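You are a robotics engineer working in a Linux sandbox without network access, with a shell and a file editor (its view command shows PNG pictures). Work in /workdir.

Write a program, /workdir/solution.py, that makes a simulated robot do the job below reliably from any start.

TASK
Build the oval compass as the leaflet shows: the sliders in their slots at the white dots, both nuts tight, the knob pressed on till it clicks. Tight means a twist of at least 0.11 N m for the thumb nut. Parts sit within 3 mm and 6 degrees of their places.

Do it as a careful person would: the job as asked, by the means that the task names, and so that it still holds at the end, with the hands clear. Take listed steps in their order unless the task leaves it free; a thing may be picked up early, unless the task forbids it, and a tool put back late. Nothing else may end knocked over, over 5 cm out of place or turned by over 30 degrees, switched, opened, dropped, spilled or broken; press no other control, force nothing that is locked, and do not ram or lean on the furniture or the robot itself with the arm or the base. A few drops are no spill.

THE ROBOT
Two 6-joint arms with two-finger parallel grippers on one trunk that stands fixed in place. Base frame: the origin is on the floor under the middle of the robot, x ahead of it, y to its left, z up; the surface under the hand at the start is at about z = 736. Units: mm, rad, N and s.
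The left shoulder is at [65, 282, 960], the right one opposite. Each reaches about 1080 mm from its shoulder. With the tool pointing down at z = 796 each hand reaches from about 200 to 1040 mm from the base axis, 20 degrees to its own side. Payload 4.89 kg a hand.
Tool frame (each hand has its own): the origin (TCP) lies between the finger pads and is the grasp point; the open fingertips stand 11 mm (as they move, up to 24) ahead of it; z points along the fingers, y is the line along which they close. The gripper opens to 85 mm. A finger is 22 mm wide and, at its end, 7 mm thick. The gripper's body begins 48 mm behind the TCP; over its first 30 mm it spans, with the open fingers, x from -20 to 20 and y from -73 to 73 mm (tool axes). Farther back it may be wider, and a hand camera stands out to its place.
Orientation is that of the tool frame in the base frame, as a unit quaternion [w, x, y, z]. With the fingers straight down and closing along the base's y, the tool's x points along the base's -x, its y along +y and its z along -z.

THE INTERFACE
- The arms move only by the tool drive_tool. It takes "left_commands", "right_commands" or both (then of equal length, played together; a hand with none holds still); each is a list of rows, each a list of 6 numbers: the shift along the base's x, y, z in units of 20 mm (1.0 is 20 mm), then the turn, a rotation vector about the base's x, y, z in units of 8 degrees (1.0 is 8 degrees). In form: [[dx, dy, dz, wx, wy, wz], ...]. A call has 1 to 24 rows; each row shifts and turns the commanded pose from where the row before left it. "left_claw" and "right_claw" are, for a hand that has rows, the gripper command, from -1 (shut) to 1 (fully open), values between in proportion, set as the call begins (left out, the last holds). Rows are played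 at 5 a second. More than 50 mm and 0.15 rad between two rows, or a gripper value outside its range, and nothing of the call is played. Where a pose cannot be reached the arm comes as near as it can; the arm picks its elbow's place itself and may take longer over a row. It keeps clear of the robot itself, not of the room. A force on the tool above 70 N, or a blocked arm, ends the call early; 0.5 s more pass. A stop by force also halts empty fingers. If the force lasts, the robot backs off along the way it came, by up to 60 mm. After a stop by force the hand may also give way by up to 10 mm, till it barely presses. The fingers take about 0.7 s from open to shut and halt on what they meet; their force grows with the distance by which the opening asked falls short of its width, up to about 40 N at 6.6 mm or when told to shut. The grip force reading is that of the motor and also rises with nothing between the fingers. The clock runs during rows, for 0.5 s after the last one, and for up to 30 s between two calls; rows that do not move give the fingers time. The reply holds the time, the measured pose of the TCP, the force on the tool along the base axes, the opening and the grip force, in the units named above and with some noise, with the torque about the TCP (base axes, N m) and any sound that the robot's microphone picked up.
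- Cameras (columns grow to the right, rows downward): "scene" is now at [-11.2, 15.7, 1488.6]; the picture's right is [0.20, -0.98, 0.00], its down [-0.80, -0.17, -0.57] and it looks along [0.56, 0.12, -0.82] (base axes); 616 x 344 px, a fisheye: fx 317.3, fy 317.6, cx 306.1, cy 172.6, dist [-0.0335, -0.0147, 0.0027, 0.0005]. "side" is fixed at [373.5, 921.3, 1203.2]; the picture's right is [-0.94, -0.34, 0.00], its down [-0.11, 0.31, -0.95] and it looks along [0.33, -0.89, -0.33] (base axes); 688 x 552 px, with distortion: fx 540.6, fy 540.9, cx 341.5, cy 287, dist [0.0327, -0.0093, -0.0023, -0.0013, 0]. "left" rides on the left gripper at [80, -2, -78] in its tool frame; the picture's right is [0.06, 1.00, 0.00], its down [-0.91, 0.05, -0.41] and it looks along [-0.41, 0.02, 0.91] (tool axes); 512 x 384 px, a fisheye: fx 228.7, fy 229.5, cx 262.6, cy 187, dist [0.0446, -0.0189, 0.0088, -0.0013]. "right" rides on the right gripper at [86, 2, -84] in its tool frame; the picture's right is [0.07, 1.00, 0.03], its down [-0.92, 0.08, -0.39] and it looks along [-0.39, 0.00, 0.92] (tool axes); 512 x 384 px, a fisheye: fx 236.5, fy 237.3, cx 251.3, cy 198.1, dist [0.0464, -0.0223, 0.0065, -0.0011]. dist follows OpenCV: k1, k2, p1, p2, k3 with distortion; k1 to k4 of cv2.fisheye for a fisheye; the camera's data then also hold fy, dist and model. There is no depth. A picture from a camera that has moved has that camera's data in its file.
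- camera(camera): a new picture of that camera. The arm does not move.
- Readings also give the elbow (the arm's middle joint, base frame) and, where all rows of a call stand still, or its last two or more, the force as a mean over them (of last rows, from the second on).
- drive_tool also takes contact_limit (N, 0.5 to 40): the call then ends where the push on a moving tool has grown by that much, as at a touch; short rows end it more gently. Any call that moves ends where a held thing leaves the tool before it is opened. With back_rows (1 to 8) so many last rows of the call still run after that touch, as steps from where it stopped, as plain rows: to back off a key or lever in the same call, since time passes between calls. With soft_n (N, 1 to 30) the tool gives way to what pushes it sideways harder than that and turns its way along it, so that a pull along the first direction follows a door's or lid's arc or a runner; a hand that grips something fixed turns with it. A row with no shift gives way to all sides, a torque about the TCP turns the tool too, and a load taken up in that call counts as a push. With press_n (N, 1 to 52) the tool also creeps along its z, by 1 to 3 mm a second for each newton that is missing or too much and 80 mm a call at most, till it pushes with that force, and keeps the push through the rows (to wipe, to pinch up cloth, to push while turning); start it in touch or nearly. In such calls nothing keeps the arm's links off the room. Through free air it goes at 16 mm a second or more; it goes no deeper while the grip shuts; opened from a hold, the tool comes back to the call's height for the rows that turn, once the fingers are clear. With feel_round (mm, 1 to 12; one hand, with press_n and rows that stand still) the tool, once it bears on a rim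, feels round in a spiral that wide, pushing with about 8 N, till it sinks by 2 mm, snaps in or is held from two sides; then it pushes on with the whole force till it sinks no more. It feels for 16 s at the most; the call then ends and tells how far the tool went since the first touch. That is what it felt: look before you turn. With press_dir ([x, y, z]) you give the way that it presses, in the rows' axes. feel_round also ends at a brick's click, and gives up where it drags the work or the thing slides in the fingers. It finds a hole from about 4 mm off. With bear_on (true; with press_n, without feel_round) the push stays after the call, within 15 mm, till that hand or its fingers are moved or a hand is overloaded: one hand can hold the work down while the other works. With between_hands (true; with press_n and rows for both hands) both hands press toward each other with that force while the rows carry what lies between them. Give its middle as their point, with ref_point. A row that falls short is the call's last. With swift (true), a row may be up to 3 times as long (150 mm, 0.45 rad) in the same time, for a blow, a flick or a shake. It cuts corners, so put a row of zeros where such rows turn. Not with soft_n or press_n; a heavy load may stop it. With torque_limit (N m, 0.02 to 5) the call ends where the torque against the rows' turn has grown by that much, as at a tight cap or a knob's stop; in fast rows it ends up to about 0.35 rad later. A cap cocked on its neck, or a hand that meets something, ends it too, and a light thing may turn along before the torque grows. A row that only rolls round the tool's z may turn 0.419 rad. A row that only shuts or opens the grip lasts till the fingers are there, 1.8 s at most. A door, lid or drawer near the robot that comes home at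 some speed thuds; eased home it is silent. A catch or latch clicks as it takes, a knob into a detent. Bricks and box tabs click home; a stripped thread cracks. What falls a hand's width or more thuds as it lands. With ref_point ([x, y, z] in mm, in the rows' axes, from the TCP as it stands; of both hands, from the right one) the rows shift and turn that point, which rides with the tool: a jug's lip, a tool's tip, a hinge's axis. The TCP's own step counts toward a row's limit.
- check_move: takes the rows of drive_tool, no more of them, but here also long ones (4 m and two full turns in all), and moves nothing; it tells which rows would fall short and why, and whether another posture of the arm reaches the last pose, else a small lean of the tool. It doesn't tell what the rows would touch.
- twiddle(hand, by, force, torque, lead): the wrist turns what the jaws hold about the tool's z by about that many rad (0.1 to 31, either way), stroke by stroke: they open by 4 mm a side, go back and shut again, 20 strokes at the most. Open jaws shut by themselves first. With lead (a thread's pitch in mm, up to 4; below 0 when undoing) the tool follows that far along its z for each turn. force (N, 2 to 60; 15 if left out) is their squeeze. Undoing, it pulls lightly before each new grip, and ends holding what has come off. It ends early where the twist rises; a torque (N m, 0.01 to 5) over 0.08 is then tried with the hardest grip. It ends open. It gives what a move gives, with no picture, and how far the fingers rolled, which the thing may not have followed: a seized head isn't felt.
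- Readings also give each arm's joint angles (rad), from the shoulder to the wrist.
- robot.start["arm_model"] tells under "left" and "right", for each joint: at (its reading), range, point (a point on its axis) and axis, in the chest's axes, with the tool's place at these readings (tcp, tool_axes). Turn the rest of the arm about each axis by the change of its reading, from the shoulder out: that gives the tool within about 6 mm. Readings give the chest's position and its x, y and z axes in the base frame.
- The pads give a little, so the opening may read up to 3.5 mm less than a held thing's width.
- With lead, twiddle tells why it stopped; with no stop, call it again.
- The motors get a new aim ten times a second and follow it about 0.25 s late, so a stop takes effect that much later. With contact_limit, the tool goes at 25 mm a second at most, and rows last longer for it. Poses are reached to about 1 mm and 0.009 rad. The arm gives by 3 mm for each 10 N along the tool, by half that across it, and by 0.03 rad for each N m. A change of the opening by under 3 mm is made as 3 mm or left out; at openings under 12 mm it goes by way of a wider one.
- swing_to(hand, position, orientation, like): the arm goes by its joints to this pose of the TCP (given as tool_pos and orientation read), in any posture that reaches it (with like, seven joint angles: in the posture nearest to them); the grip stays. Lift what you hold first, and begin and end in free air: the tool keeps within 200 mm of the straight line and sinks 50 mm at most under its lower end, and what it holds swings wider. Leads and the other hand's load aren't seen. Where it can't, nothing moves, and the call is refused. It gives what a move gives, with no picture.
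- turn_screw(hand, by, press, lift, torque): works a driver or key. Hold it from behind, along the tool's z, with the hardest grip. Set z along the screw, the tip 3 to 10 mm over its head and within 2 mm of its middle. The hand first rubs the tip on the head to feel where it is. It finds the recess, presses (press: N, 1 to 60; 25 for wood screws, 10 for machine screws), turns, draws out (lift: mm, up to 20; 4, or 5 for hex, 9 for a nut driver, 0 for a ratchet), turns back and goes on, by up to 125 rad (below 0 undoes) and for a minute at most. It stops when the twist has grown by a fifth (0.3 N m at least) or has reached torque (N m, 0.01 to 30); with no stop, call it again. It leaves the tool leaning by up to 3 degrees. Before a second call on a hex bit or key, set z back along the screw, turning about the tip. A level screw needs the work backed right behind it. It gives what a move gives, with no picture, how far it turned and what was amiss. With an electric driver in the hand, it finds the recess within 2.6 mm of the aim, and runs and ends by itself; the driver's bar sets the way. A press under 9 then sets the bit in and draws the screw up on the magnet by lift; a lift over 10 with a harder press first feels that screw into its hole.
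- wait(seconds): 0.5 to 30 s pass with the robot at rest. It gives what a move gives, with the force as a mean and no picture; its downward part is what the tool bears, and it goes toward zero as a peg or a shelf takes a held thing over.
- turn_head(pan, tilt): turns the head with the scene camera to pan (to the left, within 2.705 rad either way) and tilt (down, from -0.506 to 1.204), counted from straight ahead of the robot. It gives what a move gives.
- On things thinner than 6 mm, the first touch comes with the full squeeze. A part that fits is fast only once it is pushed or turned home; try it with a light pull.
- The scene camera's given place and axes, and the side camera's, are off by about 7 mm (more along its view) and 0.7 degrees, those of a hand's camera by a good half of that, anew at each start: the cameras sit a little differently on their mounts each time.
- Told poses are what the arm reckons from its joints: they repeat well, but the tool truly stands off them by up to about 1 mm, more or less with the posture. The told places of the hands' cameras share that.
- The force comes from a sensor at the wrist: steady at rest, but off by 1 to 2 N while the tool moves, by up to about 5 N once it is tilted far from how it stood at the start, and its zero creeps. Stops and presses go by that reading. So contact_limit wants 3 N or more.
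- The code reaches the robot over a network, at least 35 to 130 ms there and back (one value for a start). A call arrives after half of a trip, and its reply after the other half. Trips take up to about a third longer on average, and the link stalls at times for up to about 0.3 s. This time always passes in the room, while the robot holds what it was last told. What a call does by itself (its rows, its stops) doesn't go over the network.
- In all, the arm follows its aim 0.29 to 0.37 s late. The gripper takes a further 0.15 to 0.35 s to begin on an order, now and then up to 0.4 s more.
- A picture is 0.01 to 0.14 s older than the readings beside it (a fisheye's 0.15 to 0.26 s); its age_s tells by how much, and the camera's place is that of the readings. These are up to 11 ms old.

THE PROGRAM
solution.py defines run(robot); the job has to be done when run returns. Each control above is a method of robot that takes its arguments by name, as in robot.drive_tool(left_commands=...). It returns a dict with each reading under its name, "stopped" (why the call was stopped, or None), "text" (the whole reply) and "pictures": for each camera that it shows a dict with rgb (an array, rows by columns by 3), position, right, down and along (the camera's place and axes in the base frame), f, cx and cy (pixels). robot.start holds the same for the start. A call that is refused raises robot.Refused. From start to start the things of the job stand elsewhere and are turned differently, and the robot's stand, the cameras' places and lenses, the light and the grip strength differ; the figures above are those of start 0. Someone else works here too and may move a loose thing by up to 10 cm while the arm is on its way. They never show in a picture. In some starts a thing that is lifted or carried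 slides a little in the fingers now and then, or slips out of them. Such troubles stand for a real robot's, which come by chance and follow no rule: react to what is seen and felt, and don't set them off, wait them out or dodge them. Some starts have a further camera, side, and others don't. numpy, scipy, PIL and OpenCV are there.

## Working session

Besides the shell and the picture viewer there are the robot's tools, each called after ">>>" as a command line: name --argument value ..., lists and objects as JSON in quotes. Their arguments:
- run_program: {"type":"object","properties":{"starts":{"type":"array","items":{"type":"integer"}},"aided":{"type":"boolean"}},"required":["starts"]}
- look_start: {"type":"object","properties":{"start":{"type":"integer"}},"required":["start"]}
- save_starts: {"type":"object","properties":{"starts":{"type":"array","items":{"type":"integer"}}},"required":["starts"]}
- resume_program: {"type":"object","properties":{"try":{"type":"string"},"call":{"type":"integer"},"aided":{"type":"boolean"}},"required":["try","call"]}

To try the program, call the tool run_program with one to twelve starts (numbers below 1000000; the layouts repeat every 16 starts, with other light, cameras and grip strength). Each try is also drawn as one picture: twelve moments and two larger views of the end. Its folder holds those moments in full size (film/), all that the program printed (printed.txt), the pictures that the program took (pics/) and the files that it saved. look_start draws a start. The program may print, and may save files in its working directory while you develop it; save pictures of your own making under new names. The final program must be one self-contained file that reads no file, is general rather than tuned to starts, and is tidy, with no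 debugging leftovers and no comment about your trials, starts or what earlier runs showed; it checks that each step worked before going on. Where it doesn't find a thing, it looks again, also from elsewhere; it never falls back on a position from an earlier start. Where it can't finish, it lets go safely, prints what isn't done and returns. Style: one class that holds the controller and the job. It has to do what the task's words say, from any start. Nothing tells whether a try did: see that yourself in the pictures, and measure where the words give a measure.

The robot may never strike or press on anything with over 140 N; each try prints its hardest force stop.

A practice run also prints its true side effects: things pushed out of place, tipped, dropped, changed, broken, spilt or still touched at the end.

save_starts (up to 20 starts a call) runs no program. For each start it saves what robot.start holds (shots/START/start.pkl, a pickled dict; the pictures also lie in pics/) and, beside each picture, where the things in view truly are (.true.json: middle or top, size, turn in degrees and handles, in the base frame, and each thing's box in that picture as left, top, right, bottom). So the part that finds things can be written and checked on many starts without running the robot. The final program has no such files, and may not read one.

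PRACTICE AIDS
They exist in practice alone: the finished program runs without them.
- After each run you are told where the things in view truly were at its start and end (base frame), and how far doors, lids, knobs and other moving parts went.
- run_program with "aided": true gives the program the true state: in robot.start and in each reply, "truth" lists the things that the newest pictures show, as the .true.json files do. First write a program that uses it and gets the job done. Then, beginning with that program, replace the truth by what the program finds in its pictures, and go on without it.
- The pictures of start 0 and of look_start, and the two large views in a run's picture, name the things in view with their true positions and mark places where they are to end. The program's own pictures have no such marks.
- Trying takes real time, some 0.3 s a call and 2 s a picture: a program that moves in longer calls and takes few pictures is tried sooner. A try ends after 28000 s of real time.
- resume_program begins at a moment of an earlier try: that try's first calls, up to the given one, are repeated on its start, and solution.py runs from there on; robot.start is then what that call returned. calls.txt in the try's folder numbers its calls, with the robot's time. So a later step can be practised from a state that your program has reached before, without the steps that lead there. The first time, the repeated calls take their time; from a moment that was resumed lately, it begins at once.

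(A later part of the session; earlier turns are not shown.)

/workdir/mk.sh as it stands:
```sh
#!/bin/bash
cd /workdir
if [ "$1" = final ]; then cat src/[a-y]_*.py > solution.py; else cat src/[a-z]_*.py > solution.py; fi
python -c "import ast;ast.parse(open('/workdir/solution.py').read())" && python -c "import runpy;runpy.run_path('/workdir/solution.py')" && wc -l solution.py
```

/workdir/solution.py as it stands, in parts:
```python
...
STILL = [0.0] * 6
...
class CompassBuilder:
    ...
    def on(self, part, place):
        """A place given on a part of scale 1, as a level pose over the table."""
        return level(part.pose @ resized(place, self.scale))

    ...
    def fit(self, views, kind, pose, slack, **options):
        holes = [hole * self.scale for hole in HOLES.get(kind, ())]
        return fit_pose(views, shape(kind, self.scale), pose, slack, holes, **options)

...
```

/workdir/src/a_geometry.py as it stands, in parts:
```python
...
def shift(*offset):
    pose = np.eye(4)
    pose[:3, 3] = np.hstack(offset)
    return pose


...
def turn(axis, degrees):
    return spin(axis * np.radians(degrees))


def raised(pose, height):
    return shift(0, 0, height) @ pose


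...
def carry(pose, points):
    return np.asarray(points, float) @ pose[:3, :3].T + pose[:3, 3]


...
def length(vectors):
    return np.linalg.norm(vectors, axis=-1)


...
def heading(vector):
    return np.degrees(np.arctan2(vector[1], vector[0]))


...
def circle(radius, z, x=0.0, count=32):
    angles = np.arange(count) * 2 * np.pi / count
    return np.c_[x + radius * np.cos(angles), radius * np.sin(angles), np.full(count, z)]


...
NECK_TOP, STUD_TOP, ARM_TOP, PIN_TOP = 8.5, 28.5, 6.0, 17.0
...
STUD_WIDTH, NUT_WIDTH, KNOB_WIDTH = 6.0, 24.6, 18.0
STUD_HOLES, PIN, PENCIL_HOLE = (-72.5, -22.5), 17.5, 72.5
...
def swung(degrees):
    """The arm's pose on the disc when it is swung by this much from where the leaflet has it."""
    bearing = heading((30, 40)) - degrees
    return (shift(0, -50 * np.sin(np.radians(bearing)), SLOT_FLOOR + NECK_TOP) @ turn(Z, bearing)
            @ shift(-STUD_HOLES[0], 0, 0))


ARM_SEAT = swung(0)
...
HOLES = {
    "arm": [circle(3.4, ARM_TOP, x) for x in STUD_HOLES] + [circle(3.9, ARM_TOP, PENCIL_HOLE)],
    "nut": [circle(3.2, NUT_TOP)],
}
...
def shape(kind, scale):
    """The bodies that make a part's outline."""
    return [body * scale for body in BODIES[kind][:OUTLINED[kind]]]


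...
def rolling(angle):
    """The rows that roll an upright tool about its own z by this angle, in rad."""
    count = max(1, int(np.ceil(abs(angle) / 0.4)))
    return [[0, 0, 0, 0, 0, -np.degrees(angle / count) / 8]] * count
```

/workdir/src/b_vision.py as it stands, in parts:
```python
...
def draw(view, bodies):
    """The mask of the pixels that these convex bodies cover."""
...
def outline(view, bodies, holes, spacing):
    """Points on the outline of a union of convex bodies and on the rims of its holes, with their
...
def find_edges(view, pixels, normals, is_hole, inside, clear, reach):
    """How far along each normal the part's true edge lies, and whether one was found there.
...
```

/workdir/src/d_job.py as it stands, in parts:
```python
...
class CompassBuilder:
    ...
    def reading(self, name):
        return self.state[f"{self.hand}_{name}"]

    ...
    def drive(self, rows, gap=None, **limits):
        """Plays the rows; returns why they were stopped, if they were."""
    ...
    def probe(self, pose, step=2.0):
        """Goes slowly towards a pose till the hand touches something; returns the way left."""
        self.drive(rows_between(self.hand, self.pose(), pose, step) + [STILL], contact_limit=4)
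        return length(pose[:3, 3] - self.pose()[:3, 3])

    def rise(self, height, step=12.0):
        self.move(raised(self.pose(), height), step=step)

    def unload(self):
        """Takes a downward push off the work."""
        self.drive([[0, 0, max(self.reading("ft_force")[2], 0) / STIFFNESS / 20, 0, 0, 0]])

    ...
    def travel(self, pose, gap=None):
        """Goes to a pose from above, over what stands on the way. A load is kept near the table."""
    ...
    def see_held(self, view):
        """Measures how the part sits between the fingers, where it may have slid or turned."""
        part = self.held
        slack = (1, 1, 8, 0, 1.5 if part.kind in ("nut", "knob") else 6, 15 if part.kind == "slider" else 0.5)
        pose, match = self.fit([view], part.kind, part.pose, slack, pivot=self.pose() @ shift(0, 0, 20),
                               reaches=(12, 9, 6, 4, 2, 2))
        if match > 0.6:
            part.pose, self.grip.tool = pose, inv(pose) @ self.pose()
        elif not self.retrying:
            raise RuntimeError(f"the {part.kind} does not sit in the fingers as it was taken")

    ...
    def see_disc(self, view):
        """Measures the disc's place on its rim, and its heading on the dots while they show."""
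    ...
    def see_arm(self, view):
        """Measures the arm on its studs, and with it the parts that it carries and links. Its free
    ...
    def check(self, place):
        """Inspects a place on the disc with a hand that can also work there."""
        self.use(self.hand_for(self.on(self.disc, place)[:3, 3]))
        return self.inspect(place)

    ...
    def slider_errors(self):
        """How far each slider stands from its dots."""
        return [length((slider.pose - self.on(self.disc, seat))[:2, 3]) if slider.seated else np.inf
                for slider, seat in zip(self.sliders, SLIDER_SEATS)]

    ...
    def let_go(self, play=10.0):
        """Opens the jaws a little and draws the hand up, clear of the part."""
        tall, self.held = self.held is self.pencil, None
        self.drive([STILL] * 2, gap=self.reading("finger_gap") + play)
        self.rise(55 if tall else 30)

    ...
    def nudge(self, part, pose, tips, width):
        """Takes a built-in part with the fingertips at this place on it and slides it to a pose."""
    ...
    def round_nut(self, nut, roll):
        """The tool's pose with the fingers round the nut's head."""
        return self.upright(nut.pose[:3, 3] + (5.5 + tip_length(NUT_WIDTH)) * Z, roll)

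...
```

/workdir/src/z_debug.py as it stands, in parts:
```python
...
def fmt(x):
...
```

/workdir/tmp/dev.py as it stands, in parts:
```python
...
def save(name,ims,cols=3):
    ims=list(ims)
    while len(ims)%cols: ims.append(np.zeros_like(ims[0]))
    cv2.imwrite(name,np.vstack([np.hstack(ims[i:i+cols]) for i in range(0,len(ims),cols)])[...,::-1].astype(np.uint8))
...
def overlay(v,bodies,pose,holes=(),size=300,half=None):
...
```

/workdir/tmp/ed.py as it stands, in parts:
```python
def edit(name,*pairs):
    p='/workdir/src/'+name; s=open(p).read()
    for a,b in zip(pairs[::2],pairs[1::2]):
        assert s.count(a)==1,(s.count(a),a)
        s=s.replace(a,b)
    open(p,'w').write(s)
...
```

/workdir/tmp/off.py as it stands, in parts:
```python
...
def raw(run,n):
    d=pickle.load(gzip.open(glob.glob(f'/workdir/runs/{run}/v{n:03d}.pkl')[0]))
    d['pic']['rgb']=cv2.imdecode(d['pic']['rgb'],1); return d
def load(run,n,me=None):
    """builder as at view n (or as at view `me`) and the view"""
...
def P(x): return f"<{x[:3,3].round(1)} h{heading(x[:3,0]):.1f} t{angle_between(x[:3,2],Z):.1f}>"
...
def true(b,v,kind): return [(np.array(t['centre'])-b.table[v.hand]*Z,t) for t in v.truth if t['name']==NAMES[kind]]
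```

View /workdir/tmp/o.png

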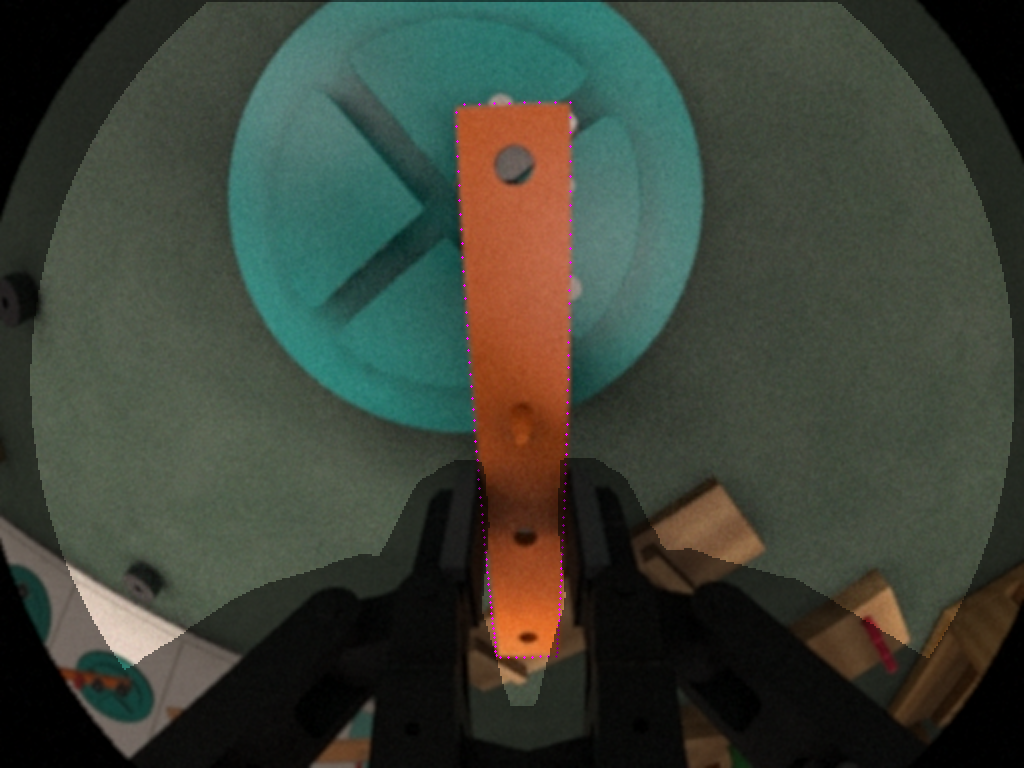

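```bash
cd /workdir; cat > tmp/t8.py <<'E'
exec(open('/workdir/tmp/off.py').read())
b,v=load('024_start7',57)
part=b.arm
slack = (1, 1, 8, 0, 6, 0.5)
for reaches in ((2,),(4,2),(12,),(12,9),(12,9,6,4,2,2)):
    pose, match = b.fit([v], part.kind, part.pose, slack, pivot=b.pose() @ shift(0, 0, 20), reaches=reaches)
    print(reaches,P(pose),match)
placed=[carry(pose,x) for x in shape('arm',b.scale)]
pts,pix,nor,ish=outline(v,placed,[carry(pose,h*b.scale) for h in HOLES['arm']],2.4)
off,found=find_edges(v,pix,nor,ish,draw(v,placed),v.clear,2)
im=cv2.resize(v.rgb.astype(np.uint8),None,fx=3,fy=3,interpolation=cv2.INTER_CUBIC)
for p,o,f in zip(pix,off,found): cv2.circle(im,tuple(np.round(p*3+1).astype(int)),2,(0,0,255) if not f else (0,255,0) if abs(o)<1 else (255,255,0) if o>0 else (255,0,255),-1)
print(off[found].round(1))
cv2.imwrite('tmp/o.png',im[100:1050,600:950,::-1])
E
python tmp/t8.py
```

```text
(2,) <[778.4  19.6  51.8] h-154.7 t0.8> 0.7897727272727273
(4, 2) <[778.4  19.6  51.8] h-154.7 t0.7> 0.7740112994350282
(12,) <[778.5  19.9  54.9] h-154.5 t2.0> 0.8876404494382022
(12, 9) <[778.3  19.9  56.7] h-154.4 t3.8> 0.875
(12, 9, 6, 4, 2, 2) <[778.5  19.8  53.2] h-154.6 t0.5> 0.5
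[-0.   1.6 -0.6 -0.4  0.3 -0.1 -0.5  1.1 -0.2 -0.2  0.  -0.  -0.  -0.1 -0.2 -0.3 -0.1  0.2  0.   0.  -0.2  0.  -0.1  0.1  0.2  0.3  0.3  0.3  0.1 -0.1  0.   0.7  0.1  0.2 -0.1 -0.1 -0.2 -0.1 -0.2
  0.3  0.4 -0.1 -0.  -0.3  0.1 -0.3 -0.4  0.   0.  -0.2  0.  -0.4 -0.2 -0.2  0.1  0.  -0.   0.1 -0.3  0.2 -0.1 -0.1 -0.2 -0.2 -0.   0.1 -0.2  0.1 -0.2  0.2 -0.2  0.1  0.2  0.1  0.2 -0.   0.1  0.3
 -0.3 -0.2  0.5  0.4  0.6 -0.  -3.1 -3.  -2.9 -2.9  3.1  3.2  3.2  3.3  3.3  3.3  3.4  3.4  3.3  3.3  3.3  3.3 -2.8 -3.  -3.  -0.7 -1.3 -1.8 -1.7 -0.9  0.1  1.5  2.1  2.3  2.5  2.7  2.7  2.8  2.8
  2.8  2.8  2.8  2.8  2.5  2.1  1.6  0.9 -0.1 -1.5 -1.7 -1.5 -0.9 -0.5 -0.3  0.1  0.2  0.   0.3  1.   1.1  0.9  0.4]
```

View /workdir/tmp/o.png

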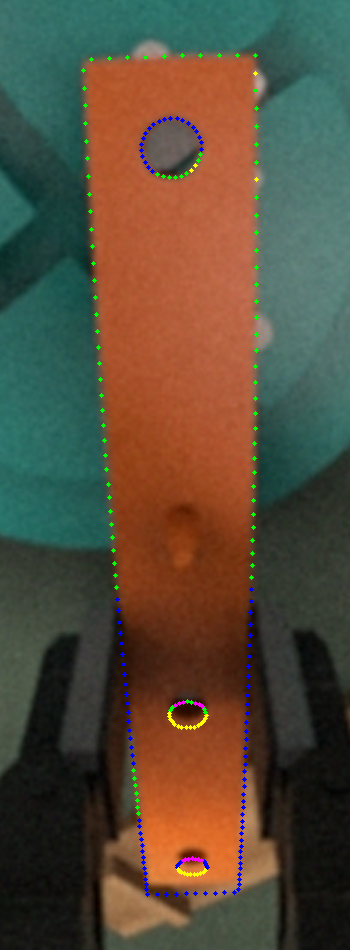

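```bash
cd /workdir; cat tmp/ed.py; python - <<'E'
exec(open('/workdir/tmp/ed.py').read())
edit('src/d_job.py','''        pose, match = self.fit([view], part.kind, part.pose, slack, pivot=self.pose() @ shift(0, 0, 20),
                               reaches=(12, 9, 6, 4, 2, 2))
''','''        pivot = self.pose() @ shift(0, 0, 20)
        pose, match = max((self.fit([view], part.kind, part.pose, slack, pivot=pivot, reaches=reaches)
                           for reaches in ((4, 2, 2), (12, 9, 6, 4, 2, 2))), key=itemgetter(1))
''')
E
cat tmp/t6.py; python tmp/t6.py '024*' | cut -c1-150
```

```text
def edit(name,*pairs):
    p='/workdir/src/'+name; s=open(p).read()
    for a,b in zip(pairs[::2],pairs[1::2]):
        assert s.count(a)==1,(s.count(a),a)
        s=s.replace(a,b)
    open(p,'w').write(s)
def redef(name,fn,text):
    import re
    p='/workdir/src/'+name; s=open(p).read()
    m=re.search(r'^( *)def '+fn+r'\(',s,re.M); ind=m.group(1)
    e=re.compile(r'\n(\n+) {0,%d}\S'%len(ind)).search(s,m.end())
    end=e.start()+1 if e else len(s.rstrip('\n'))+1
    s=s[:m.start()]+text.strip('\n')+'\n'+s[end:] if text else s[:m.start()]+s[end:].lstrip('\n')
    open(p,'w').write(s)
exec(open('tmp/off.py').read())
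import re
for run in sorted(sum((glob.glob('runs/'+a) for a in sys.argv[1:]),[])):
    for n in re.findall(r'see_held \(v(\d+)',open(run+'/log.txt').read()):
        b,v=load(run[5:],int(n)); part=b.held; txt=''
        ts=true(b,v,part.kind)
        if not ts: continue
        c=np.vstack(b.bodies(part.kind)); mid=(c.min(0)*(1,1,0)+c.max(0))/2
        t=min(ts,key=lambda t:length(t[0]-carry(part.pose,mid)))[0]; R=b.pose()[:3,:3]
        for sx,sz in((2,.7),(1,10),(2,10)):
            slack = (sx, 1, sz, 0, 1.5 if part.kind in ("nut", "knob") else 6, 15 if part.kind == "slider" else 0.5)
            pose, match = b.fit([v], part.kind, part.pose, slack, pivot=b.pose() @ shift(0, 0, 20),reaches=(12,9,6,4, 2, 2))
            txt+=f" | {((carry(pose,mid)-t)@R).round(1)} {match:.2f} mv {length((pose-part.pose)[:3,3]):.1f}"
        print(run[14:],n,part.kind,((carry(part.pose,mid)-t)@R).round(1),txt)
0 43 slider [ 0.1 -0.3  0.6]  | [-0.1 -0.4  0.5] 0.98 mv 0.3 | [ 0.1 -0.4  0.1] 0.98 mv 0.5 | [ 0.  -0.4  0.3] 0.98 mv 0.4
0 47 slider [0.1 0.7 1.4]  | [-0.4  0.6  1.3] 1.00 mv 0.7 | [0.1 0.6 0.6] 1.00 mv 0.8 | [0.  0.6 0.7] 1.00 mv 0.8
0 51 arm [ 1.1 -0.2  0.9]  | [ 0.2 -0.   0.4] 0.91 mv 0.9 | [ 0.3 -0.   0.3] 0.91 mv 1.0 | [ 0.2 -0.   0.3] 0.91 mv 1.0
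0 55 nut [0.  0.5 0.2]  | [ 0.7  0.2 -0. ] 1.00 mv 0.7 | [ 0.8  0.2 -0.1] 1.00 mv 0.8 | [ 1.1  0.2 -0.5] 1.00 mv 1.3
0 59 nut [-0.1  0.5  0.5]  | [0.8 0.4 0.2] 1.00 mv 0.9 | [0.8 0.4 0.1] 1.00 mv 1.0 | [ 1.2  0.4 -0.3] 1.00 mv 1.6
0 64 knob [0.4 0.8 0.5]  | [0.4 0.5 0.8] 1.00 mv 0.4 | [-0.   0.5  1.4] 1.00 mv 1.0 | [-0.3  0.5  1.7] 1.00 mv 1.4
0 69 pencil [-0.3  0.5  0.4]  | [-0.   0.2  0.2] 0.95 mv 1.7 | [-0.3  0.2  1.3] 0.98 mv 1.1 | [-0.2  0.2  1.2] 0.98 mv 1.0
1 43 slider [-0.1  0.1  0.1]  | [0.1 0.2 0.1] 1.00 mv 0.2 | [-0.   0.2  0.3] 0.98 mv 0.3 | [ 0.1  0.2 -0. ] 1.00 mv 0.3
1 49 slider [ 0.9  0.1 -0.3]  | [ 0.6  0.2 -0.3] 0.95 mv 0.4 | [ 0.8  0.2 -0.6] 0.91 mv 0.3 | [ 0.6  0.2 -0.3] 1.00 mv 0.4
1 55 arm [-0.4  0.2 -0.2]  | [-0.3 -0.4 -0.6] 0.99 mv 0.7 | [-0.3 -0.4 -0.8] 0.97 mv 0.8 | [-0.3 -0.4 -0.8] 0.97 mv 0.9
1 60 nut [-0.2  0.1  0.3]  | [ 0.6 -0.   0. ] 1.00 mv 0.9 | [ 0.7 -0.  -0.1] 1.00 mv 1.0 | [ 1.1 -0.  -0.5] 1.00 mv 1.5
1 64 nut [-0.1 -0.4  0.1]  | [ 0.3 -0.8 -0.2] 1.00 mv 0.6 | [ 0.5 -0.8 -0.5] 1.00 mv 0.9 | [ 0.7 -0.8 -0.8] 1.00 mv 1.3
1 70 knob [ 0.5 -0.   0.3]  | [0.1 0.1 0.5] 0.97 mv 0.6 | [-0.   0.   0.7] 0.97 mv 0.9 | [-0.6 -0.   1.4] 0.93 mv 1.6
1 75 pencil [ 0.4 -0.6  1.1]  | [-0.1 -1.   0.9] 1.00 mv 0.5 | [ 0.5 -1.  -0.2] 1.00 mv 1.4 | [ 0.5 -1.  -0.2] 1.00 mv 1.4
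12 55 slider [ 0.2  0.2 -0.2]  | [ 0.3  0.5 -0.2] 1.00 mv 0.3 | [ 0.2  0.4 -0.1] 0.98 mv 0.3 | [ 0.2  0.5 -0.1] 1.00 mv 0.3
12 59 slider [-0.7 -0.  -0.4]  | [-0.7 -0.  -0.4] 1.00 mv 0.1 | [-0.6 -0.  -0.5] 1.00 mv 0.1 | [-0.5 -0.1 -0.8] 1.00 mv 0.3
12 69 arm [ 0.2 -0.6  0.6]  | [-0.1 -0.4  0.5] 0.92 mv 0.4 | [-0.  -0.4  0.3] 0.92 mv 0.4 | [-0.  -0.4  0.3] 0.92 mv 0.4
12 73 nut [ 0.6 -0.3 -0.4]  | [ 0.7 -0.1 -0.7] 1.00 mv 0.4 | [ 1.1 -0.1 -1.2] 1.00 mv 1.0 | [ 1.4 -0.1 -1.6] 1.00 mv 1.4
12 78 nut [-0.1 -0.5 -0.3]  | [ 0.5 -0.1 -0.5] 0.99 mv 0.7 | [ 0.5 -0.1 -0.5] 0.99 mv 0.7 | [ 0.9 -0.  -1. ] 0.99 mv 1.3
12 84 knob [ 1.1 -0.6 -0.2]  | [ 0.7  0.1 -0.1] 1.00 mv 0.9 | [ 0.8  0.1 -0.2] 1.00 mv 0.8 | [0.5 0.1 0.1] 1.00 mv 1.0
12 91 pencil [ 0.8 -0.4 -0. ]  | [ 0.9 -0.2 -0. ] 1.00 mv 0.6 | [ 0.7 -0.2  0.2] 1.00 mv 0.7 | [ 0.7 -0.2  0.3] 1.00 mv 0.8
13 41 slider [-0.3  0.2 -1. ]  | [-0.2  0.  -0.9] 0.84 mv 0.3 | [-0.4  0.  -0.5] 0.87 mv 0.7 | [-0.8  0.   0.1] 0.87 mv 1.3
13 45 slider [ 0.2 -0.7 -0.5]  | [-0.  -0.4 -0.5] 0.93 mv 0.6 | [ 0.1 -0.4 -0.7] 0.91 mv 0.6 | [-0.  -0.4 -0.5] 0.93 mv 0.6
13 55 arm [ 0.4  0.1 -1.2]  | [ 0.5  0.1 -1. ] 0.90 mv 0.3 | [ 0.4  0.1 -0.5] 0.88 mv 0.7 | [ 0.4  0.1 -0.5] 0.88 mv 0.7
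13 59 nut [-0.6 -0.4 -0.9]  | [-0.1 -0.3 -0.7] 1.00 mv 0.6 | [-0.4 -0.3 -0.4] 1.00 mv 0.6 | [-0.3 -0.3 -0.5] 1.00 mv 0.5
13 65 nut [ 0.3 -0.5  0.2]  | [ 0.1 -0.4 -0.1] 1.00 mv 0.4 | [ 0.6 -0.4 -0.7] 1.00 mv 0.9 | [ 0.7 -0.4 -0.8] 1.00 mv 1.1
13 74 knob [ 0. -0.  0.]  | [ 0.1 -0.3  0.2] 1.00 mv 0.3 | [-0.1 -0.3  0.5] 1.00 mv 0.6 | [-0.3 -0.3  0.7] 1.00 mv 0.7
13 79 pencil [-0.5  0.3 -0.3]  | [-0.3  0.4 -0.3] 0.95 mv 0.2 | [-0.5  0.4  0.1] 0.88 mv 0.4 | [-0.4  0.4 -0. ] 0.88 mv 0.4
2 43 slider [ 0.7  1.  -0.8]  | [ 1.   0.9 -0.8] 0.91 mv 0.1 | [ 0.6  0.9 -0.2] 0.91 mv 0.7 | [ 0.6  0.9 -0.1] 0.91 mv 0.7
2 47 slider [-0.1  0.9 -0.5]  | [-0.8  0.9 -0.6] 0.90 mv 1.1 | [-0.2  0.9 -1.4] 0.90 mv 1.2 | [-0.3  0.9 -1.3] 0.90 mv 1.1
2 51 arm [-0.2 -0.5 -0.8]  | [-1.2 -0.6 -1. ] 0.84 mv 1.0 | [-1.2 -0.6 -1.1] 0.84 mv 1.0 | [-1.2 -0.6 -1.1] 0.84 mv 1.0
2 55 nut [ 0.2  0.5 -0.5]  | [ 0.5  0.4 -0.8] 1.00 mv 0.4 | [ 0.7  0.4 -1.1] 1.00 mv 0.8 | [ 0.9  0.4 -1.3] 1.00 mv 1.2
2 60 nut [-0.8  0.8 -0.4]  | [-0.   0.7 -0.8] 1.00 mv 0.8 | [ 0.1  0.7 -1. ] 1.00 mv 1.1 | [ 0.7  0.7 -1.7] 1.00 mv 2.0
2 64 knob [-0.8  1.3 -0.6]  | [-0.6  1.5 -0.5] 0.93 mv 0.2 | [-0.8  1.4 -0.2] 0.93 mv 0.4 | [-0.9  1.4 -0.1] 0.93 mv 0.5
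4 41 slider [-0.2  0.2  0.2]  | [ 0.  -0.   0.3] 1.00 mv 0.4 | [-0.1 -0.1  0.5] 1.00 mv 0.4 | [-0.1 -0.1  0.4] 1.00 mv 0.3
4 47 slider [0.1 0.2 0.3]  | [-0.   0.2  0.4] 0.82 mv 0.5 | [0.1 0.2 0.2] 0.82 mv 0.5 | [0.1 0.3 0.2] 0.82 mv 0.5
4 53 arm [ 0.  -0.2  0.3]  | [-0.4 -0.3  0.3] 0.83 mv 0.4 | [-0.4 -0.3  0.2] 0.83 mv 0.4 | [-0.4 -0.3  0.3] 0.83 mv 0.4
4 57 nut [-0.8 -0.4 -0.1]  | [-0.6 -0.2 -0.4] 1.00 mv 0.3 | [-0.4 -0.2 -0.6] 1.00 mv 0.6 | [-0.3 -0.2 -0.8] 1.00 mv 0.9
4 62 nut [-0.7 -0.3 -0. ]  | [-0.4 -0.1 -0.2] 1.00 mv 0.3 | [-0.3 -0.1 -0.4] 1.00 mv 0.6 | [-0.1 -0.1 -0.7] 1.00 mv 0.9
4 75 knob [-0.8  0.1  0.1]  | [-0.7  0.1  0.4] 1.00 mv 0.2 | [-1.2  0.1  1. ] 1.00 mv 0.9 | [-1.4  0.1  1.3] 1.00 mv 1.3
7 41 slider [-0.2  0.1  1.6]  | [-0.7  0.1  1.4] 0.80 mv 0.4 | [ 0.2  0.2 -0.7] 0.98 mv 2.8 | [ 0.8  0.2 -1.5] 0.98 mv 3.7
7 46 slider [-0.7 -0.2  1.7]  | [-1.3 -0.2  1.6] 0.93 mv 1.1 | [-0.9 -0.2  1.2] 0.95 mv 1.0 | [-1.1 -0.2  1.5] 0.91 mv 1.0
7 50 arm [ 0.6 -0.5  1.6]  | [ 0.  -0.1  1.3] 0.83 mv 0.7 | [ 0.4 -0.1 -3.3] 0.58 mv 4.9 | [ 0.4 -0.1 -3.3] 0.58 mv 4.9
7 57 arm [-0.  -0.8  1.5]  | [-0.3 -0.5  1.5] 0.77 mv 0.3 | [-0.1 -0.4 -0.9] 0.50 mv 2.5 | [-0.1 -0.4 -0.9] 0.50 mv 2.4
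7 61 nut [0.1 0.6 0.7]  | [-0.1  0.4  0.7] 1.00 mv 0.3 | [-0.1  0.4  0.7] 1.00 mv 0.3 | [-0.2  0.4  0.9] 1.00 mv 0.4
7 68 nut [ 0.3 -0.4  1.3]  | [ 0.3 -0.1  1.1] 1.00 mv 0.3 | [ 0.5 -0.1  0.8] 1.00 mv 0.6 | [ 0.6 -0.1  0.6] 1.00 mv 0.8
7 74 knob [-0.3  0.4  0.9]  | [-0.4  0.4  1.1] 0.93 mv 0.4 | [-0.8  0.4  1.5] 0.95 mv 0.9 | [-1.3  0.3  2. ] 0.95 mv 1.5
7 79 pencil [0.7 0.1 1.7]  | [0.1 0.2 1.6] 1.00 mv 0.3 | [0.6 0.2 0.9] 1.00 mv 0.8 | [0.6 0.2 1. ] 1.00 mv 0.7
8 41 slider [-0.3  0.5 -0.1]  | [-0.6  0.4 -0.1] 0.96 mv 0.5 | [-0.2  0.5 -1.2] 0.98 mv 1.1 | [-0.1  0.5 -1.4] 0.98 mv 1.4
8 46 slider [-0.1  0.8 -0.1]  | [-0.5  0.9 -0.1] 0.93 mv 0.6 | [-0.3  0.9 -0.4] 0.96 mv 0.5 | [-0.5  0.9 -0.1] 0.93 mv 0.6
8 56 arm [-0.1 -0.1 -1. ]  | [ 0.4  0.3 -0.6] 0.95 mv 0.8 | [ 0.4  0.3 -0.4] 0.95 mv 0.9 | [ 0.4  0.3 -0.4] 0.95 mv 0.8
8 61 nut [-0.6  0.1 -0.4]  | [ 0.3  0.7 -0.5] 1.00 mv 1.1 | [ 0.1  0.7 -0.3] 1.00 mv 0.9 | [ 0.4  0.7 -0.6] 1.00 mv 1.3
8 65 nut [ 0.5  0.4 -0.9]  | [ 0.9  0.5 -1.2] 1.00 mv 0.5 | [ 1.1  0.5 -1.4] 1.00 mv 0.7 | [ 1.4  0.5 -1.8] 1.00 mv 1.2
8 72 knob [ 0.1 -0.1 -0. ]  | [ 0.4 -0.   0.2] 1.00 mv 0.4 | [-0.1 -0.1  1.1] 1.00 mv 1.1 | [-0.3 -0.1  1.3] 1.00 mv 1.4
8 77 pencil [0.4 0.7 0.1]  | [0.6 0.9 0.2] 0.86 mv 1.7 | [0.3 0.9 0.7] 0.86 mv 1.9 | [0.2 0.9 0.7] 0.86 mv 1.9Traceback (most recent call last):
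  File "<stdin>", line 2, in <module>
  File "<string>", line 2, in edit
FileNotFoundError: [Errno 2] No such file or directory: '/workdir/src/src/d_job.py'
```

```bash
cd /workdir; python - <<'E'
exec(open('/workdir/tmp/ed.py').read())
edit('d_job.py','''        pose, match = self.fit([view], part.kind, part.pose, slack, pivot=self.pose() @ shift(0, 0, 20),
                               reaches=(12, 9, 6, 4, 2, 2))
''','''        pivot = self.pose() @ shift(0, 0, 20)
        pose, match = max((self.fit([view], part.kind, part.pose, slack, pivot=pivot, reaches=reaches)
                           for reaches in ((4, 2, 2), (12, 9, 6, 4, 2, 2))), key=itemgetter(1))
''')
E
ls runs/024_start0 | grep -v "^v[0-9]"; cat runs/024_start0/printed.txt | tail; for s in 0 1 7 8 12 13; do echo == $s; grep -E "see_arm|nudge|tighten|confirm|press_n': (20|30|40|52)" runs/024_start$s/log.txt | sed -E 's/ +/ /g; s/<[^>]*>//g' | cut -c1-150 | tail -22; done | head -50
```

```text
calls.txt
film
film.png
log.txt
pics
printed.txt
solution.py
The compass is built.
views 72 real 658 cpu 23
== 0
181 403 see_arm (v52) -> True arm  ERR [ 0.3 -0.9 -0.8] true yaw 110.0 tilt 1(0.92, 0.49)
191 422 see_arm (v55) -> True arm  ERR [-0.2 -0.4 -0.9] true yaw 110.0 tilt 1(0.63, 0.48)
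251 568 tighten (nut) -> True 
255 575 see_arm (v56) -> True arm  ERR [-0.4 -0.9 -0.6] true yaw 112.0 tilt 1(0.55, 0.41)
266 598 see_arm (v59) -> True arm  ERR [-0.4 -1.2 -0.5] true yaw 112.0 tilt 1(0.80, 0.69)
320 734 tighten (nut) -> True 
324 742 see_arm (v60) -> True arm  ERR [ 0.1 -0.1 -0.6] true yaw 113.0 tilt 1(1.31, 1.18)
330 756 nudge (arm, , , 6.00) -> None 
332 760 see_arm (v61) -> True arm  ERR [-0.1 -0.4 -0.5] true yaw 113.0 tilt 1(0.05, 1.02)
343 784 see_arm (v64) -> True arm  ERR [-0.2 0.2 -0.7] true yaw 113.0 tilt 1(0.14, 0.99)
352 805 see_arm (v65) -> True arm  ERR [-0. -0.4 -0.6] true yaw 113.0 tilt 1(0.59, 1.00)
352 805 confirm (knob, ) -> None 
357 816 drive 6 None {'press_n': 20}  F [-1.8, 0.0, 20.2] M 0.01 gap 0.0 
358 818 drive 6 None {'press_n': 30}  F [-3.0, 0.3, 30.0] M -0.03 gap 0.0 snap
362 824 see_arm (v66) -> True arm  ERR [-0.5 -0.2 -0.6] true yaw 113.0 tilt 1(0.52, 1.10)
376 860 see_arm (v69) -> True arm  ERR [-0.3 -0.3 -0.3] true yaw 113.0 tilt 1(0.75, 1.11)
385 882 see_arm (v70) -> True arm  ERR [-0.3 -0.8 -0.2] true yaw 113.0 tilt 1(0.87, 0.93)
385 882 confirm (pencil, ) -> None 
387 884 see_arm (v71) -> True arm  ERR [ 0.2 -1.1 -0.2] true yaw 113.0 tilt 1(0.67, 0.95)
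== 1
193 407 see_arm (v56) -> True arm  ERR [-0.2 -0. 0.1] true yaw -139.0 tilt 1(0.60, 1.44)
199 420 nudge (arm, , , 6.00) -> None 
201 424 see_arm (v57) -> True arm  ERR [0.4 0. 0. ] true yaw -141.0 tilt 1(0.29, 0.19)
211 443 see_arm (v60) -> True arm  ERR [-0.1 -0.3 -0.2] true yaw -141.0 tilt 1(0.18, 0.49)
265 576 tighten (nut) -> True 
269 584 see_arm (v61) -> True arm  ERR [ 0.4 -0.1 0.1] true yaw -140.0 tilt 1(0.67, 0.43)
280 606 see_arm (v64) -> True arm  ERR [ 0.3 -0.1 0.1] true yaw -140.0 tilt 1(0.57, 0.40)
339 748 tighten (nut) -> True 
343 755 see_arm (v65) -> True arm  ERR [-0.2 0.2 0.1] true yaw -134.0 tilt 1(0.51, 0.75)
365 803 see_arm (v70) -> True arm  ERR [-0.5 -0.5 -0.1] true yaw -134.0 tilt 1(0.58, 1.14)
374 823 see_arm (v71) -> True arm  ERR [0.1 0. 0.2] true yaw -134.0 tilt 1(0.34, 0.75)
374 823 confirm (knob, ) -> None 
379 834 drive 6 None {'press_n': 20}  F [0.0, 1.6, 18.7] M 0.02 gap 0.0 
380 836 drive 6 None {'press_n': 30}  F [-2.4, 1.1, 30.7] M 0.04 gap 0.0 snap
384 842 see_arm (v72) -> True arm  ERR [-0.1 0.2 0.2] true yaw -133.0 tilt 1(0.66, 0.41)
395 869 see_arm (v75) -> True arm  ERR [-0.5 -0.3 0. ] true yaw -133.0 tilt 1(0.36, 0.53)
404 888 see_arm (v76) -> True arm  ERR [-0.1 0.3 0.2] true yaw -133.0 tilt 1(0.40, 0.58)
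404 888 confirm (pencil, ) -> None 
406 891 see_arm (v77) -> True arm  ERR [0.2 0.3 0.3] true yaw -133.0 tilt 1(0.43, 0.36)
== 7
136 281 nudge (slider, , , 6.00) -> None 
201 424 see_arm (v58) -> True arm  ERR [ 1.4 -0.4 -0.6] true yaw -155.0 tilt 1(0.80, 0.89)
211 444 see_arm (v61) -> True arm  ERR [ 0.7 -0.9 -0.7] true yaw -155.0 tilt 1(0.56, 1.20)
266 572 tighten (nut) -> True 
270 581 see_arm (v62) -> True arm  ERR [ 1.4 -0.3 -0.1] true yaw -159.0 tilt 1(2.52, 1.40)
276 594 nudge (arm, , , 6.00) -> None 
278 598 see_arm (v63) -> True arm  ERR [ 0.7 -0. -0.2] true yaw -161.0 tilt 1(0.52, 0.68)
303 653 see_arm (v68) -> True arm  ERR [ 0.9 0.2 -0.2] true yaw -161.0 tilt 1(0.59, 0.58)
359 777 tighten (nut) -> True 
```

```bash
cd /workdir; cat tmp/mkexp.sh; tail -3 runs/024_start0/calls.txt | cut -c1-200; grep -n "snap v71" runs/024_start0/log.txt;  tmp/lg 024_start0 243 251; python - <<'E'
exec(open('/workdir/tmp/off.py').read())
print(raw('024_start0',71)['truth'])
E
```

```text
#!/bin/bash
# mkexp.sh run view  < body (python using b)
cd /workdir; ./mk.sh >/dev/null
cat >> solution.py <<EOT

def run(robot):
    b=Debug.__new__(Debug); d=pickle.load(gzip.open('/workdir/runs/$1/v%03d.pkl'%$2)); vars(b).update(d['me'])
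    b.heights=b.heights.astype(np.float32); b.robot=Spy(robot); b.state=robot.start
    def S(t=''): print(t,fmt(b.pose()),b.reading('ft_force'),b.reading('moment'),b.reading('finger_gap'),(b.state['stopped'] or '')[:200],b.state.get('heard') or '')
EOT
sed 's/^/    /' >> solution.py
386 884.2 s drive_tool
387 884.3 s camera
388 889.9 s drive_tool
400:387   884    snap v71 left <[772.7 112.2 110.6] h-157.0 t179.7>
244 561 drive 5 0 {'press_n': 15} <[739.5 25.7 52.8] h-98.9 t179.6> F [-2.6, -3.1, 14.9] M -0.04 gap 25.9 
251 568 tighten (nut) -> True 
[{'name': 'slotted disc', 'centre': [704.0, 46.0, 744.0], 'size': [166.0, 166.0, 17.0], 'yaw': 59.0, 'tilt': 0, 'foot_top_z': [736.0, 753.0]}, {'name': 'stud slider', 'centre': [740.0, 24.0, 759.0], 'size': [30.0, 17.0, 30.0], 'yaw': 148.0, 'tilt': 0, 'foot_top_z': [744.0, 774.0]}, {'name': 'stud slider', 'centre': [720.0, 75.0, 759.0], 'size': [30.0, 17.0, 30.0], 'yaw': 56.0, 'tilt': 0, 'foot_top_z': [744.0, 774.0]}, {'name': 'drawing arm', 'centre': [711.0, 96.0, 762.0], 'size': [180.0, 23.0, 18.0], 'yaw': 113.0, 'tilt': 1, 'foot_top_z': [752.0, 772.0]}, {'name': 'collared pencil', 'centre': [681.0, 167.0, 776.0], 'size': [17.0, 17.0, 81.0], 'yaw': -109.0, 'tilt': 1, 'foot_top_z': [736.0, 817.0]}, {'name': 'thumb nut', 'centre': [740.0, 24.0, 768.0], 'size': [27.0, 27.0, 15.0], 'yaw': -120.0, 'tilt': 0, 'foot_top_z': [760.0, 775.0]}, {'name': 'thumb nut', 'centre': [720.0, 75.0, 767.0], 'size': [27.0, 27.0, 15.0], 'yaw': 12.0, 'tilt': 0, 'foot_top_z': [760.0, 775.0]}, {'name': 'guide knob', 'centre': [703.0, 113.0, 772.0], 'size': [19.0, 19.0, 26.0], 'yaw': 27.0, 'tilt': 1, 'foot_top_z': [759.0, 785.0]}, {'name': 'pencil holder', 'centre': [904.0, 24.0, 755.0], 'size': [64.0, 64.0, 38.0], 'yaw': -118.0, 'tilt': 0, 'foot_top_z':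 [735.0, 774.0]}, {'name': 'arm rest', 'centre': [786.0, 323.0, 744.0], 'size': [65.0, 215.0, 17.0], 'yaw': -80.0, 'tilt': 0, 'foot_top_z': [735.0, 753.0]}, {'name': 'leaflet', 'centre': [1134.0, 189.0, 871.0], 'size': [429.0, 197.0, 271.0], 'yaw': -89.0, 'tilt': 0, 'foot_top_z': [735.0, 1007.0]}, {'name': 'stem cap', 'centre': [763.0, 478.0, 762.0], 'size': [8.0, 8.0, 18.0], 'yaw': -87.0, 'tilt': 0, 'foot_top_z': [753.0, 771.0]}, {'name': 'stem cap', 'centre': [719.0, 476.0, 762.0], 'size': [8.0, 8.0, 18.0], 'yaw': -87.0, 'tilt': 0, 'foot_top_z': [753.0, 771.0]}, {'name': 'set case', 'centre': [717.0, -488.0, 740.0], 'size': [58.0, 160.0, 10.0], 'yaw': -89.0, 'tilt': 0, 'foot_top_z': [735.0, 745.0]}, {'name': 'lead tube', 'centre': [853.0, 480.0, 778.0], 'size': [13.0, 13.0, 56.0], 'yaw': -85.0, 'tilt': 0, 'foot_top_z': [750.0, 806.0]}, {'name': 'lead tube', 'centre': [898.0, 484.0, 778.0], 'size': [13.0, 13.0, 56.0], 'yaw': -85.0, 'tilt': 0, 'foot_top_z': [750.0, 806.0]}]
```

```bash
cd /workdir; tmp/mkexp.sh 024_start0 71 <<'E'
def swing():
    near, far = (length((s.pose - b.disc.pose)[:2, 3]) for s in b.sliders)
    return heading((30, 40)) - heading((far, near))
def rep(t):
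    T={}
    for x in b.robot.truth: T.setdefault(x['name'],[]).append(x)
    d=T['slotted disc'][0]; c=np.array(d['centre'])
    print(t,'swing %.2f'%swing(),fmt(b.slider_errors()),'true pencil r %.1f of %.1f'%(length((np.array(T['collared pencil'][0]['centre'])-c)[:2]),115.52*b.scale),'disc',d['centre'],d['yaw'],'arm',T['drawing arm'][0]['yaw'],'nuts',[n['yaw'] for n in T['thumb nut']],'sliders',[n['yaw'] for n in T['stud slider']])
for target in (None,0,0,8,0,0,-8,0,0):
    if target is not None:
        riders = [(part, inv(b.arm.pose) @ part.pose) for part in b.parts[4:] if part.seated]
        b.nudge(b.arm, b.on(b.disc, swung(target)), shift(PIN, 0, 15), KNOB_WIDTH)
        for part, mount in riders: part.pose = b.arm.pose @ mount
    b.check(ARM_SEAT @ shift(-10, 0, ARM_TOP)); rep(target)
for nut in b.nuts:
    b.travel(raised(b.round_nut(nut, 0.0), 22), NUT_WIDTH * b.scale + 10)
    b.probe(b.round_nut(nut, 0.0)); S('round')
    b.drive([STILL] * 5, gap=0, press_n=15); S('shut')
    for _ in range(8):
        b.drive(rolling(0.035)); S('step')
        if b.reading('moment')[2]>0.17: break
    b.unload(); b.let_go(8); b.rise(30)
b.check(ARM_SEAT @ shift(-10, 0, ARM_TOP)); rep('end')
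E
```

```text
(no output)
```

>>> resume_program --try "024_start0" --call 387 --aided true

```text
start 0: the program ran to its end; ended at 1075 s after 89 calls; force stops 0; side effects: none; picture: runs/025_start0/film.png
truly, at the start (base frame, mm): slotted disc middle [915.0, 199.0, 744.0], turned -2.0 degrees; stud slider middle [778.0, 159.0, 751.0], turned -134.0 degrees; stud slider middle [506.0, 56.0, 751.0], turned 107.0 degrees; drawing arm middle [604.0, 100.0, 745.0], turned -100.0 degrees; collared pencil middle [904.0, 25.0, 792.0], turned -118.0 degrees; thumb nut middle [817.0, -25.0, 743.0], turned 115.0 degrees; thumb nut middle [631.0, -87.0, 743.0], turned -121.0 degrees; guide knob middle [686.0, 127.0, 745.0], turned -164.0 degrees; arm rest middle [786.0, 323.0, 744.0], turned -80.0 degrees; stem cap middle [719.0, 476.0, 762.0], turned -87.0 degrees; stem cap middle [763.0, 478.0, 762.0], turned -87.0 degrees; stem cap middle [717.0, 512.0, 762.0], turned -87.0 degrees; set case middle [726.0, -381.0, 740.0], turned -89.0 degrees; stem cap middle [761.0, 514.0, 762.0], turned -87.0 degrees; lead tube middle [853.0, 480.0, 778.0], turned -85.0 degrees; peg block middle [739.0, 513.0, 747.0], turned -87.0 degrees
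truly, at the end (base frame, mm): slotted disc middle [703.0, 47.0, 744.0], turned 59.0 degrees; stud slider middle [741.0, 24.0, 759.0], turned 146.0 degrees; stud slider middle [720.0, 74.0, 759.0], turned 55.0 degrees; drawing arm middle [711.0, 96.0, 762.0], turned 112.0 degrees; collared pencil middle [682.0, 167.0, 776.0], turned -114.0 degrees; thumb nut middle [741.0, 24.0, 768.0], turned -123.0 degrees; thumb nut middle [720.0, 74.0, 767.0], turned 11.0 degrees; guide knob middle [704.0, 113.0, 772.0], turned 26.0 degrees; pencil holder middle [904.0, 24.0, 755.0], turned -118.0 degrees; arm rest middle [786.0, 323.0, 744.0], turned -80.0 degrees; leaflet middle [1134.0, 189.0, 871.0], turned -89.0 degrees; stem cap middle [763.0, 478.0, 762.0], turned -87.0 degrees; stem cap middle [719.0, 476.0, 762.0], turned -87.0 degrees; set case middle [717.0, -488.0, 740.0], turned -89.0 degrees; lead tube middle [853.0, 480.0, 778.0], turned -85.0 degrees; lead tube middle [898.0, 484.0, 778.0], turned -85.0 degrees
None swing 0.38 (0.65, 0.94) true pencil r 123.2 of 123.3 disc [704.0, 46.0, 744.0] 59.0 arm 113.0 nuts [-120.0, 12.0] sliders [148.0, 56.0]
0 swing 0.48 (0.19, 0.71) true pencil r 124.1 of 123.3 disc [704.0, 46.0, 744.0] 59.0 arm 113.0 nuts [-120.0, 12.0] sliders [148.0, 56.0]
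0 swing 1.04 (0.53, 0.90) true pencil r 125.1 of 123.3 disc [704.0, 46.0, 744.0] 59.0 arm 113.0 nuts [-120.0, 13.0] sliders [148.0, 57.0]
8 swing 1.79 (0.81, 1.54) true pencil r 132.2 of 123.3 disc [704.0, 46.0, 744.0] 59.0 arm 105.0 nuts [-121.0, 15.0] sliders [147.0, 59.0]
0 swing 6.19 (3.39, 4.71) true pencil r 129.0 of 123.3 disc [704.0, 47.0, 744.0] 59.0 arm 109.0 nuts [-119.0, 15.0] sliders [149.0, 59.0]
0 swing 1.54 (0.82, 1.41) true pencil r 125.3 of 123.3 disc [704.0, 47.0, 744.0] 59.0 arm 113.0 nuts [-117.0, 15.0] sliders [151.0, 59.0]
-8 swing -6.33 (3.31, 4.92) true pencil r 118.3 of 123.3 disc [704.0, 47.0, 744.0] 59.0 arm 121.0 nuts [-118.0, 15.0] sliders [150.0, 59.0]
0 swing -0.07 (0.74, 0.74) true pencil r 125.1 of 123.3 disc [704.0, 47.0, 744.0] 59.0 arm 112.0 nuts [-121.0, 15.0] sliders [147.0, 59.0]
0 swing 0.10 (0.42, 0.42) true pencil r 124.3 of 123.3 disc [704.0, 47.0, 744.0] 59.0 arm 113.0 nuts [-121.0, 16.0] sliders [147.0, 60.0]
round <[740.1  25.   53.4] h159.6 t179.7> [0.3, 0.6, 0.5] [-0.07, 0.05, 0.01] 36.8  
shut <[741.   24.2  52.8] h159.6 t179.7> [-0.5, 0.2, 15.1] [-0.01, 0.04, 0.0] 26.4  
step <[741.2  24.3  52.9] h157.7 t179.7> [-1.1, 1.3, 15.0] [-0.09, -0.06, 0.03] 26.4  
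step <[741.3  24.1  52.9] h155.8 t179.5> [-1.2, 0.1, 15.2] [-0.08, 0.04, 0.1] 26.4  
step <[741.4  24.2  52.9] h154.1 t179.6> [-1.8, 0.3, 15.4] [0.01, -0.08, 0.2] 26.4  
round <[720.1  73.6  54.3] h162.6 t179.9> [0.0, 0.5, 0.2] [-0.06, 0.01, 0.01] 34.8  
shut <[720.3  73.4  54.2] h162.6 t179.8> [-1.7, 2.5, 14.2] [-0.04, 0.02, -0.01] 26.4  
step <[720.3  73.4  54.2] h161.2 t179.5> [-2.4, 2.8, 16.1] [-0.04, 0.09, 0.11] 26.4  
step <[720.2  73.5  54.1] h158.9 t179.7> [-2.5, 3.3, 15.8] [-0.04, 0.13, 0.14] 26.4  
step <[720.3  73.7  54. ] h157.0 t179.5> [-4.9, 2.6, 15.7] [0.04, 0.08, 0.14] 26.4  
step <[720.3  73.8  53.9] h155.2 t179.7> [-1.8, 3.0, 13.3] [-0.08, 0.02, 0.19] 26.4  
end swing -1.35 (1.58, 0.47) true pencil r 121.8 of 123.3 disc [703.0, 47.0, 744.0] 59.0 arm 112.0 nuts [-123.0, 11.0] sliders [146.0, 55.0]
```

```bash
cd /workdir; cat > tmp/t8.py <<'E'
exec(open('/workdir/tmp/off.py').read())
ims=[]
for n in range(10):
    b,v=load('025_start0',n)
    b.see_disc(v); b.see_arm(v)
    d=true(b,v,'disc')[0]; D=inv(shift(d[0])@turn(Z,d[1]['yaw']))
    print(n,'true',[carry(D,t[0])[:2].round(1) for t in true(b,v,'nut')+true(b,v,'pencil')],true(b,v,'arm')[0][1]['yaw'],'| seen',[carry(D,p.pose[:3,3])[:2].round(1) for p in b.nuts+[b.pencil,b.disc]],round(heading(b.arm.pose[:3,0]),1),round(heading(b.disc.pose[:3,0]),1))
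    if n in(3,4): ims.append(overlay(v,b.placed([b.arm]+b.nuts),np.eye(4),size=500))
save('tmp/o.png',ims,2); print(b.scale*np.array([40,30,87,76]))
E
python tmp/t8.py
```

```text
0 true [array([ -0.3, -42.2]), array([33.1,  1.2]), array([91.9, 82. ])] 113.0 | seen [array([  0. , -43.1]), array([33.1,  0.5]), array([90.9, 81.5]), array([0.1, 0.2])] 113.0 59.1
1 true [array([  0.5, -41.7]), array([33.1,  1.2]), array([92.7, 82.5])] 113.0 | seen [array([  0.6, -42.7]), array([32.7,  0.7]), array([91.9, 81.7]), array([0. , 0.2])] 112.9 59.8
2 true [array([  0.5, -41.7]), array([33.1,  1.2]), array([93.6, 83.1])] 113.0 | seen [array([  0.3, -41.9]), array([32.9,  1. ]), array([91.6, 82.9]), array([-0. ,  0.4])] 113.0 59.7
3 true [array([  0.5, -35.8]), array([38.9,  1.2]), array([109. ,  74.8])] 105.0 | seen [array([ -3.8, -41. ]), array([34.4, -3. ]), array([103.8,  69.9]), array([0.2, 0.3])] 105.0 53.7
4 true [array([ -0.1, -38.6]), array([35.8,  0.5]), array([101.5,  79.6])] 109.0 | seen [array([  0. , -39.3]), array([36. ,  1.1]), array([100.6,  78.6]), array([-0.7,  0. ])] 108.8 60.3
5 true [array([ -0.8, -41.3]), array([32.2,  0.7]), array([93.1, 83.9])] 113.0 | seen [array([ -0.7, -42. ]), array([32.5,  1. ]), array([90.9, 82.1]), array([-0.8,  0. ])] 112.8 59.7
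6 true [array([  0.4, -45.3]), array([26.4,  0.7]), array([74. , 92.3])] 121.0 | seen [array([ -0.2, -45.9]), array([26.4,  1.1]), array([72.9, 90.6]), array([-0.7,  0.1])] 121.1 60.2
7 true [array([ -0.3, -42.2]), array([30.9,  1. ]), array([93.6, 83.1])] 112.0 | seen [array([ -1.2, -42.9]), array([31. ,  0.7]), array([91.5, 81.5]), array([-0.9, -0.3])] 112.6 59.5
8 true [array([ -0.3, -42.2]), array([30.9,  1. ]), array([92.2, 83.4])] 113.0 | seen [array([ -0.6, -42.9]), array([31.2,  0.7]), array([91.5, 81.6]), array([-0.9, -0.3])] 112.7 59.9
9 true [array([ -0.1, -44.4]), array([31.9, -0.7]), array([92. , 79.8])] 112.0 | seen [array([ -0.2, -44.8]), array([31.7, -0.5]), array([91.4, 79.3]), array([ 0.1, -0.6])] 112.4 58.8
[42.67975168 32.00981376 92.82845991 81.0915282 ]
```

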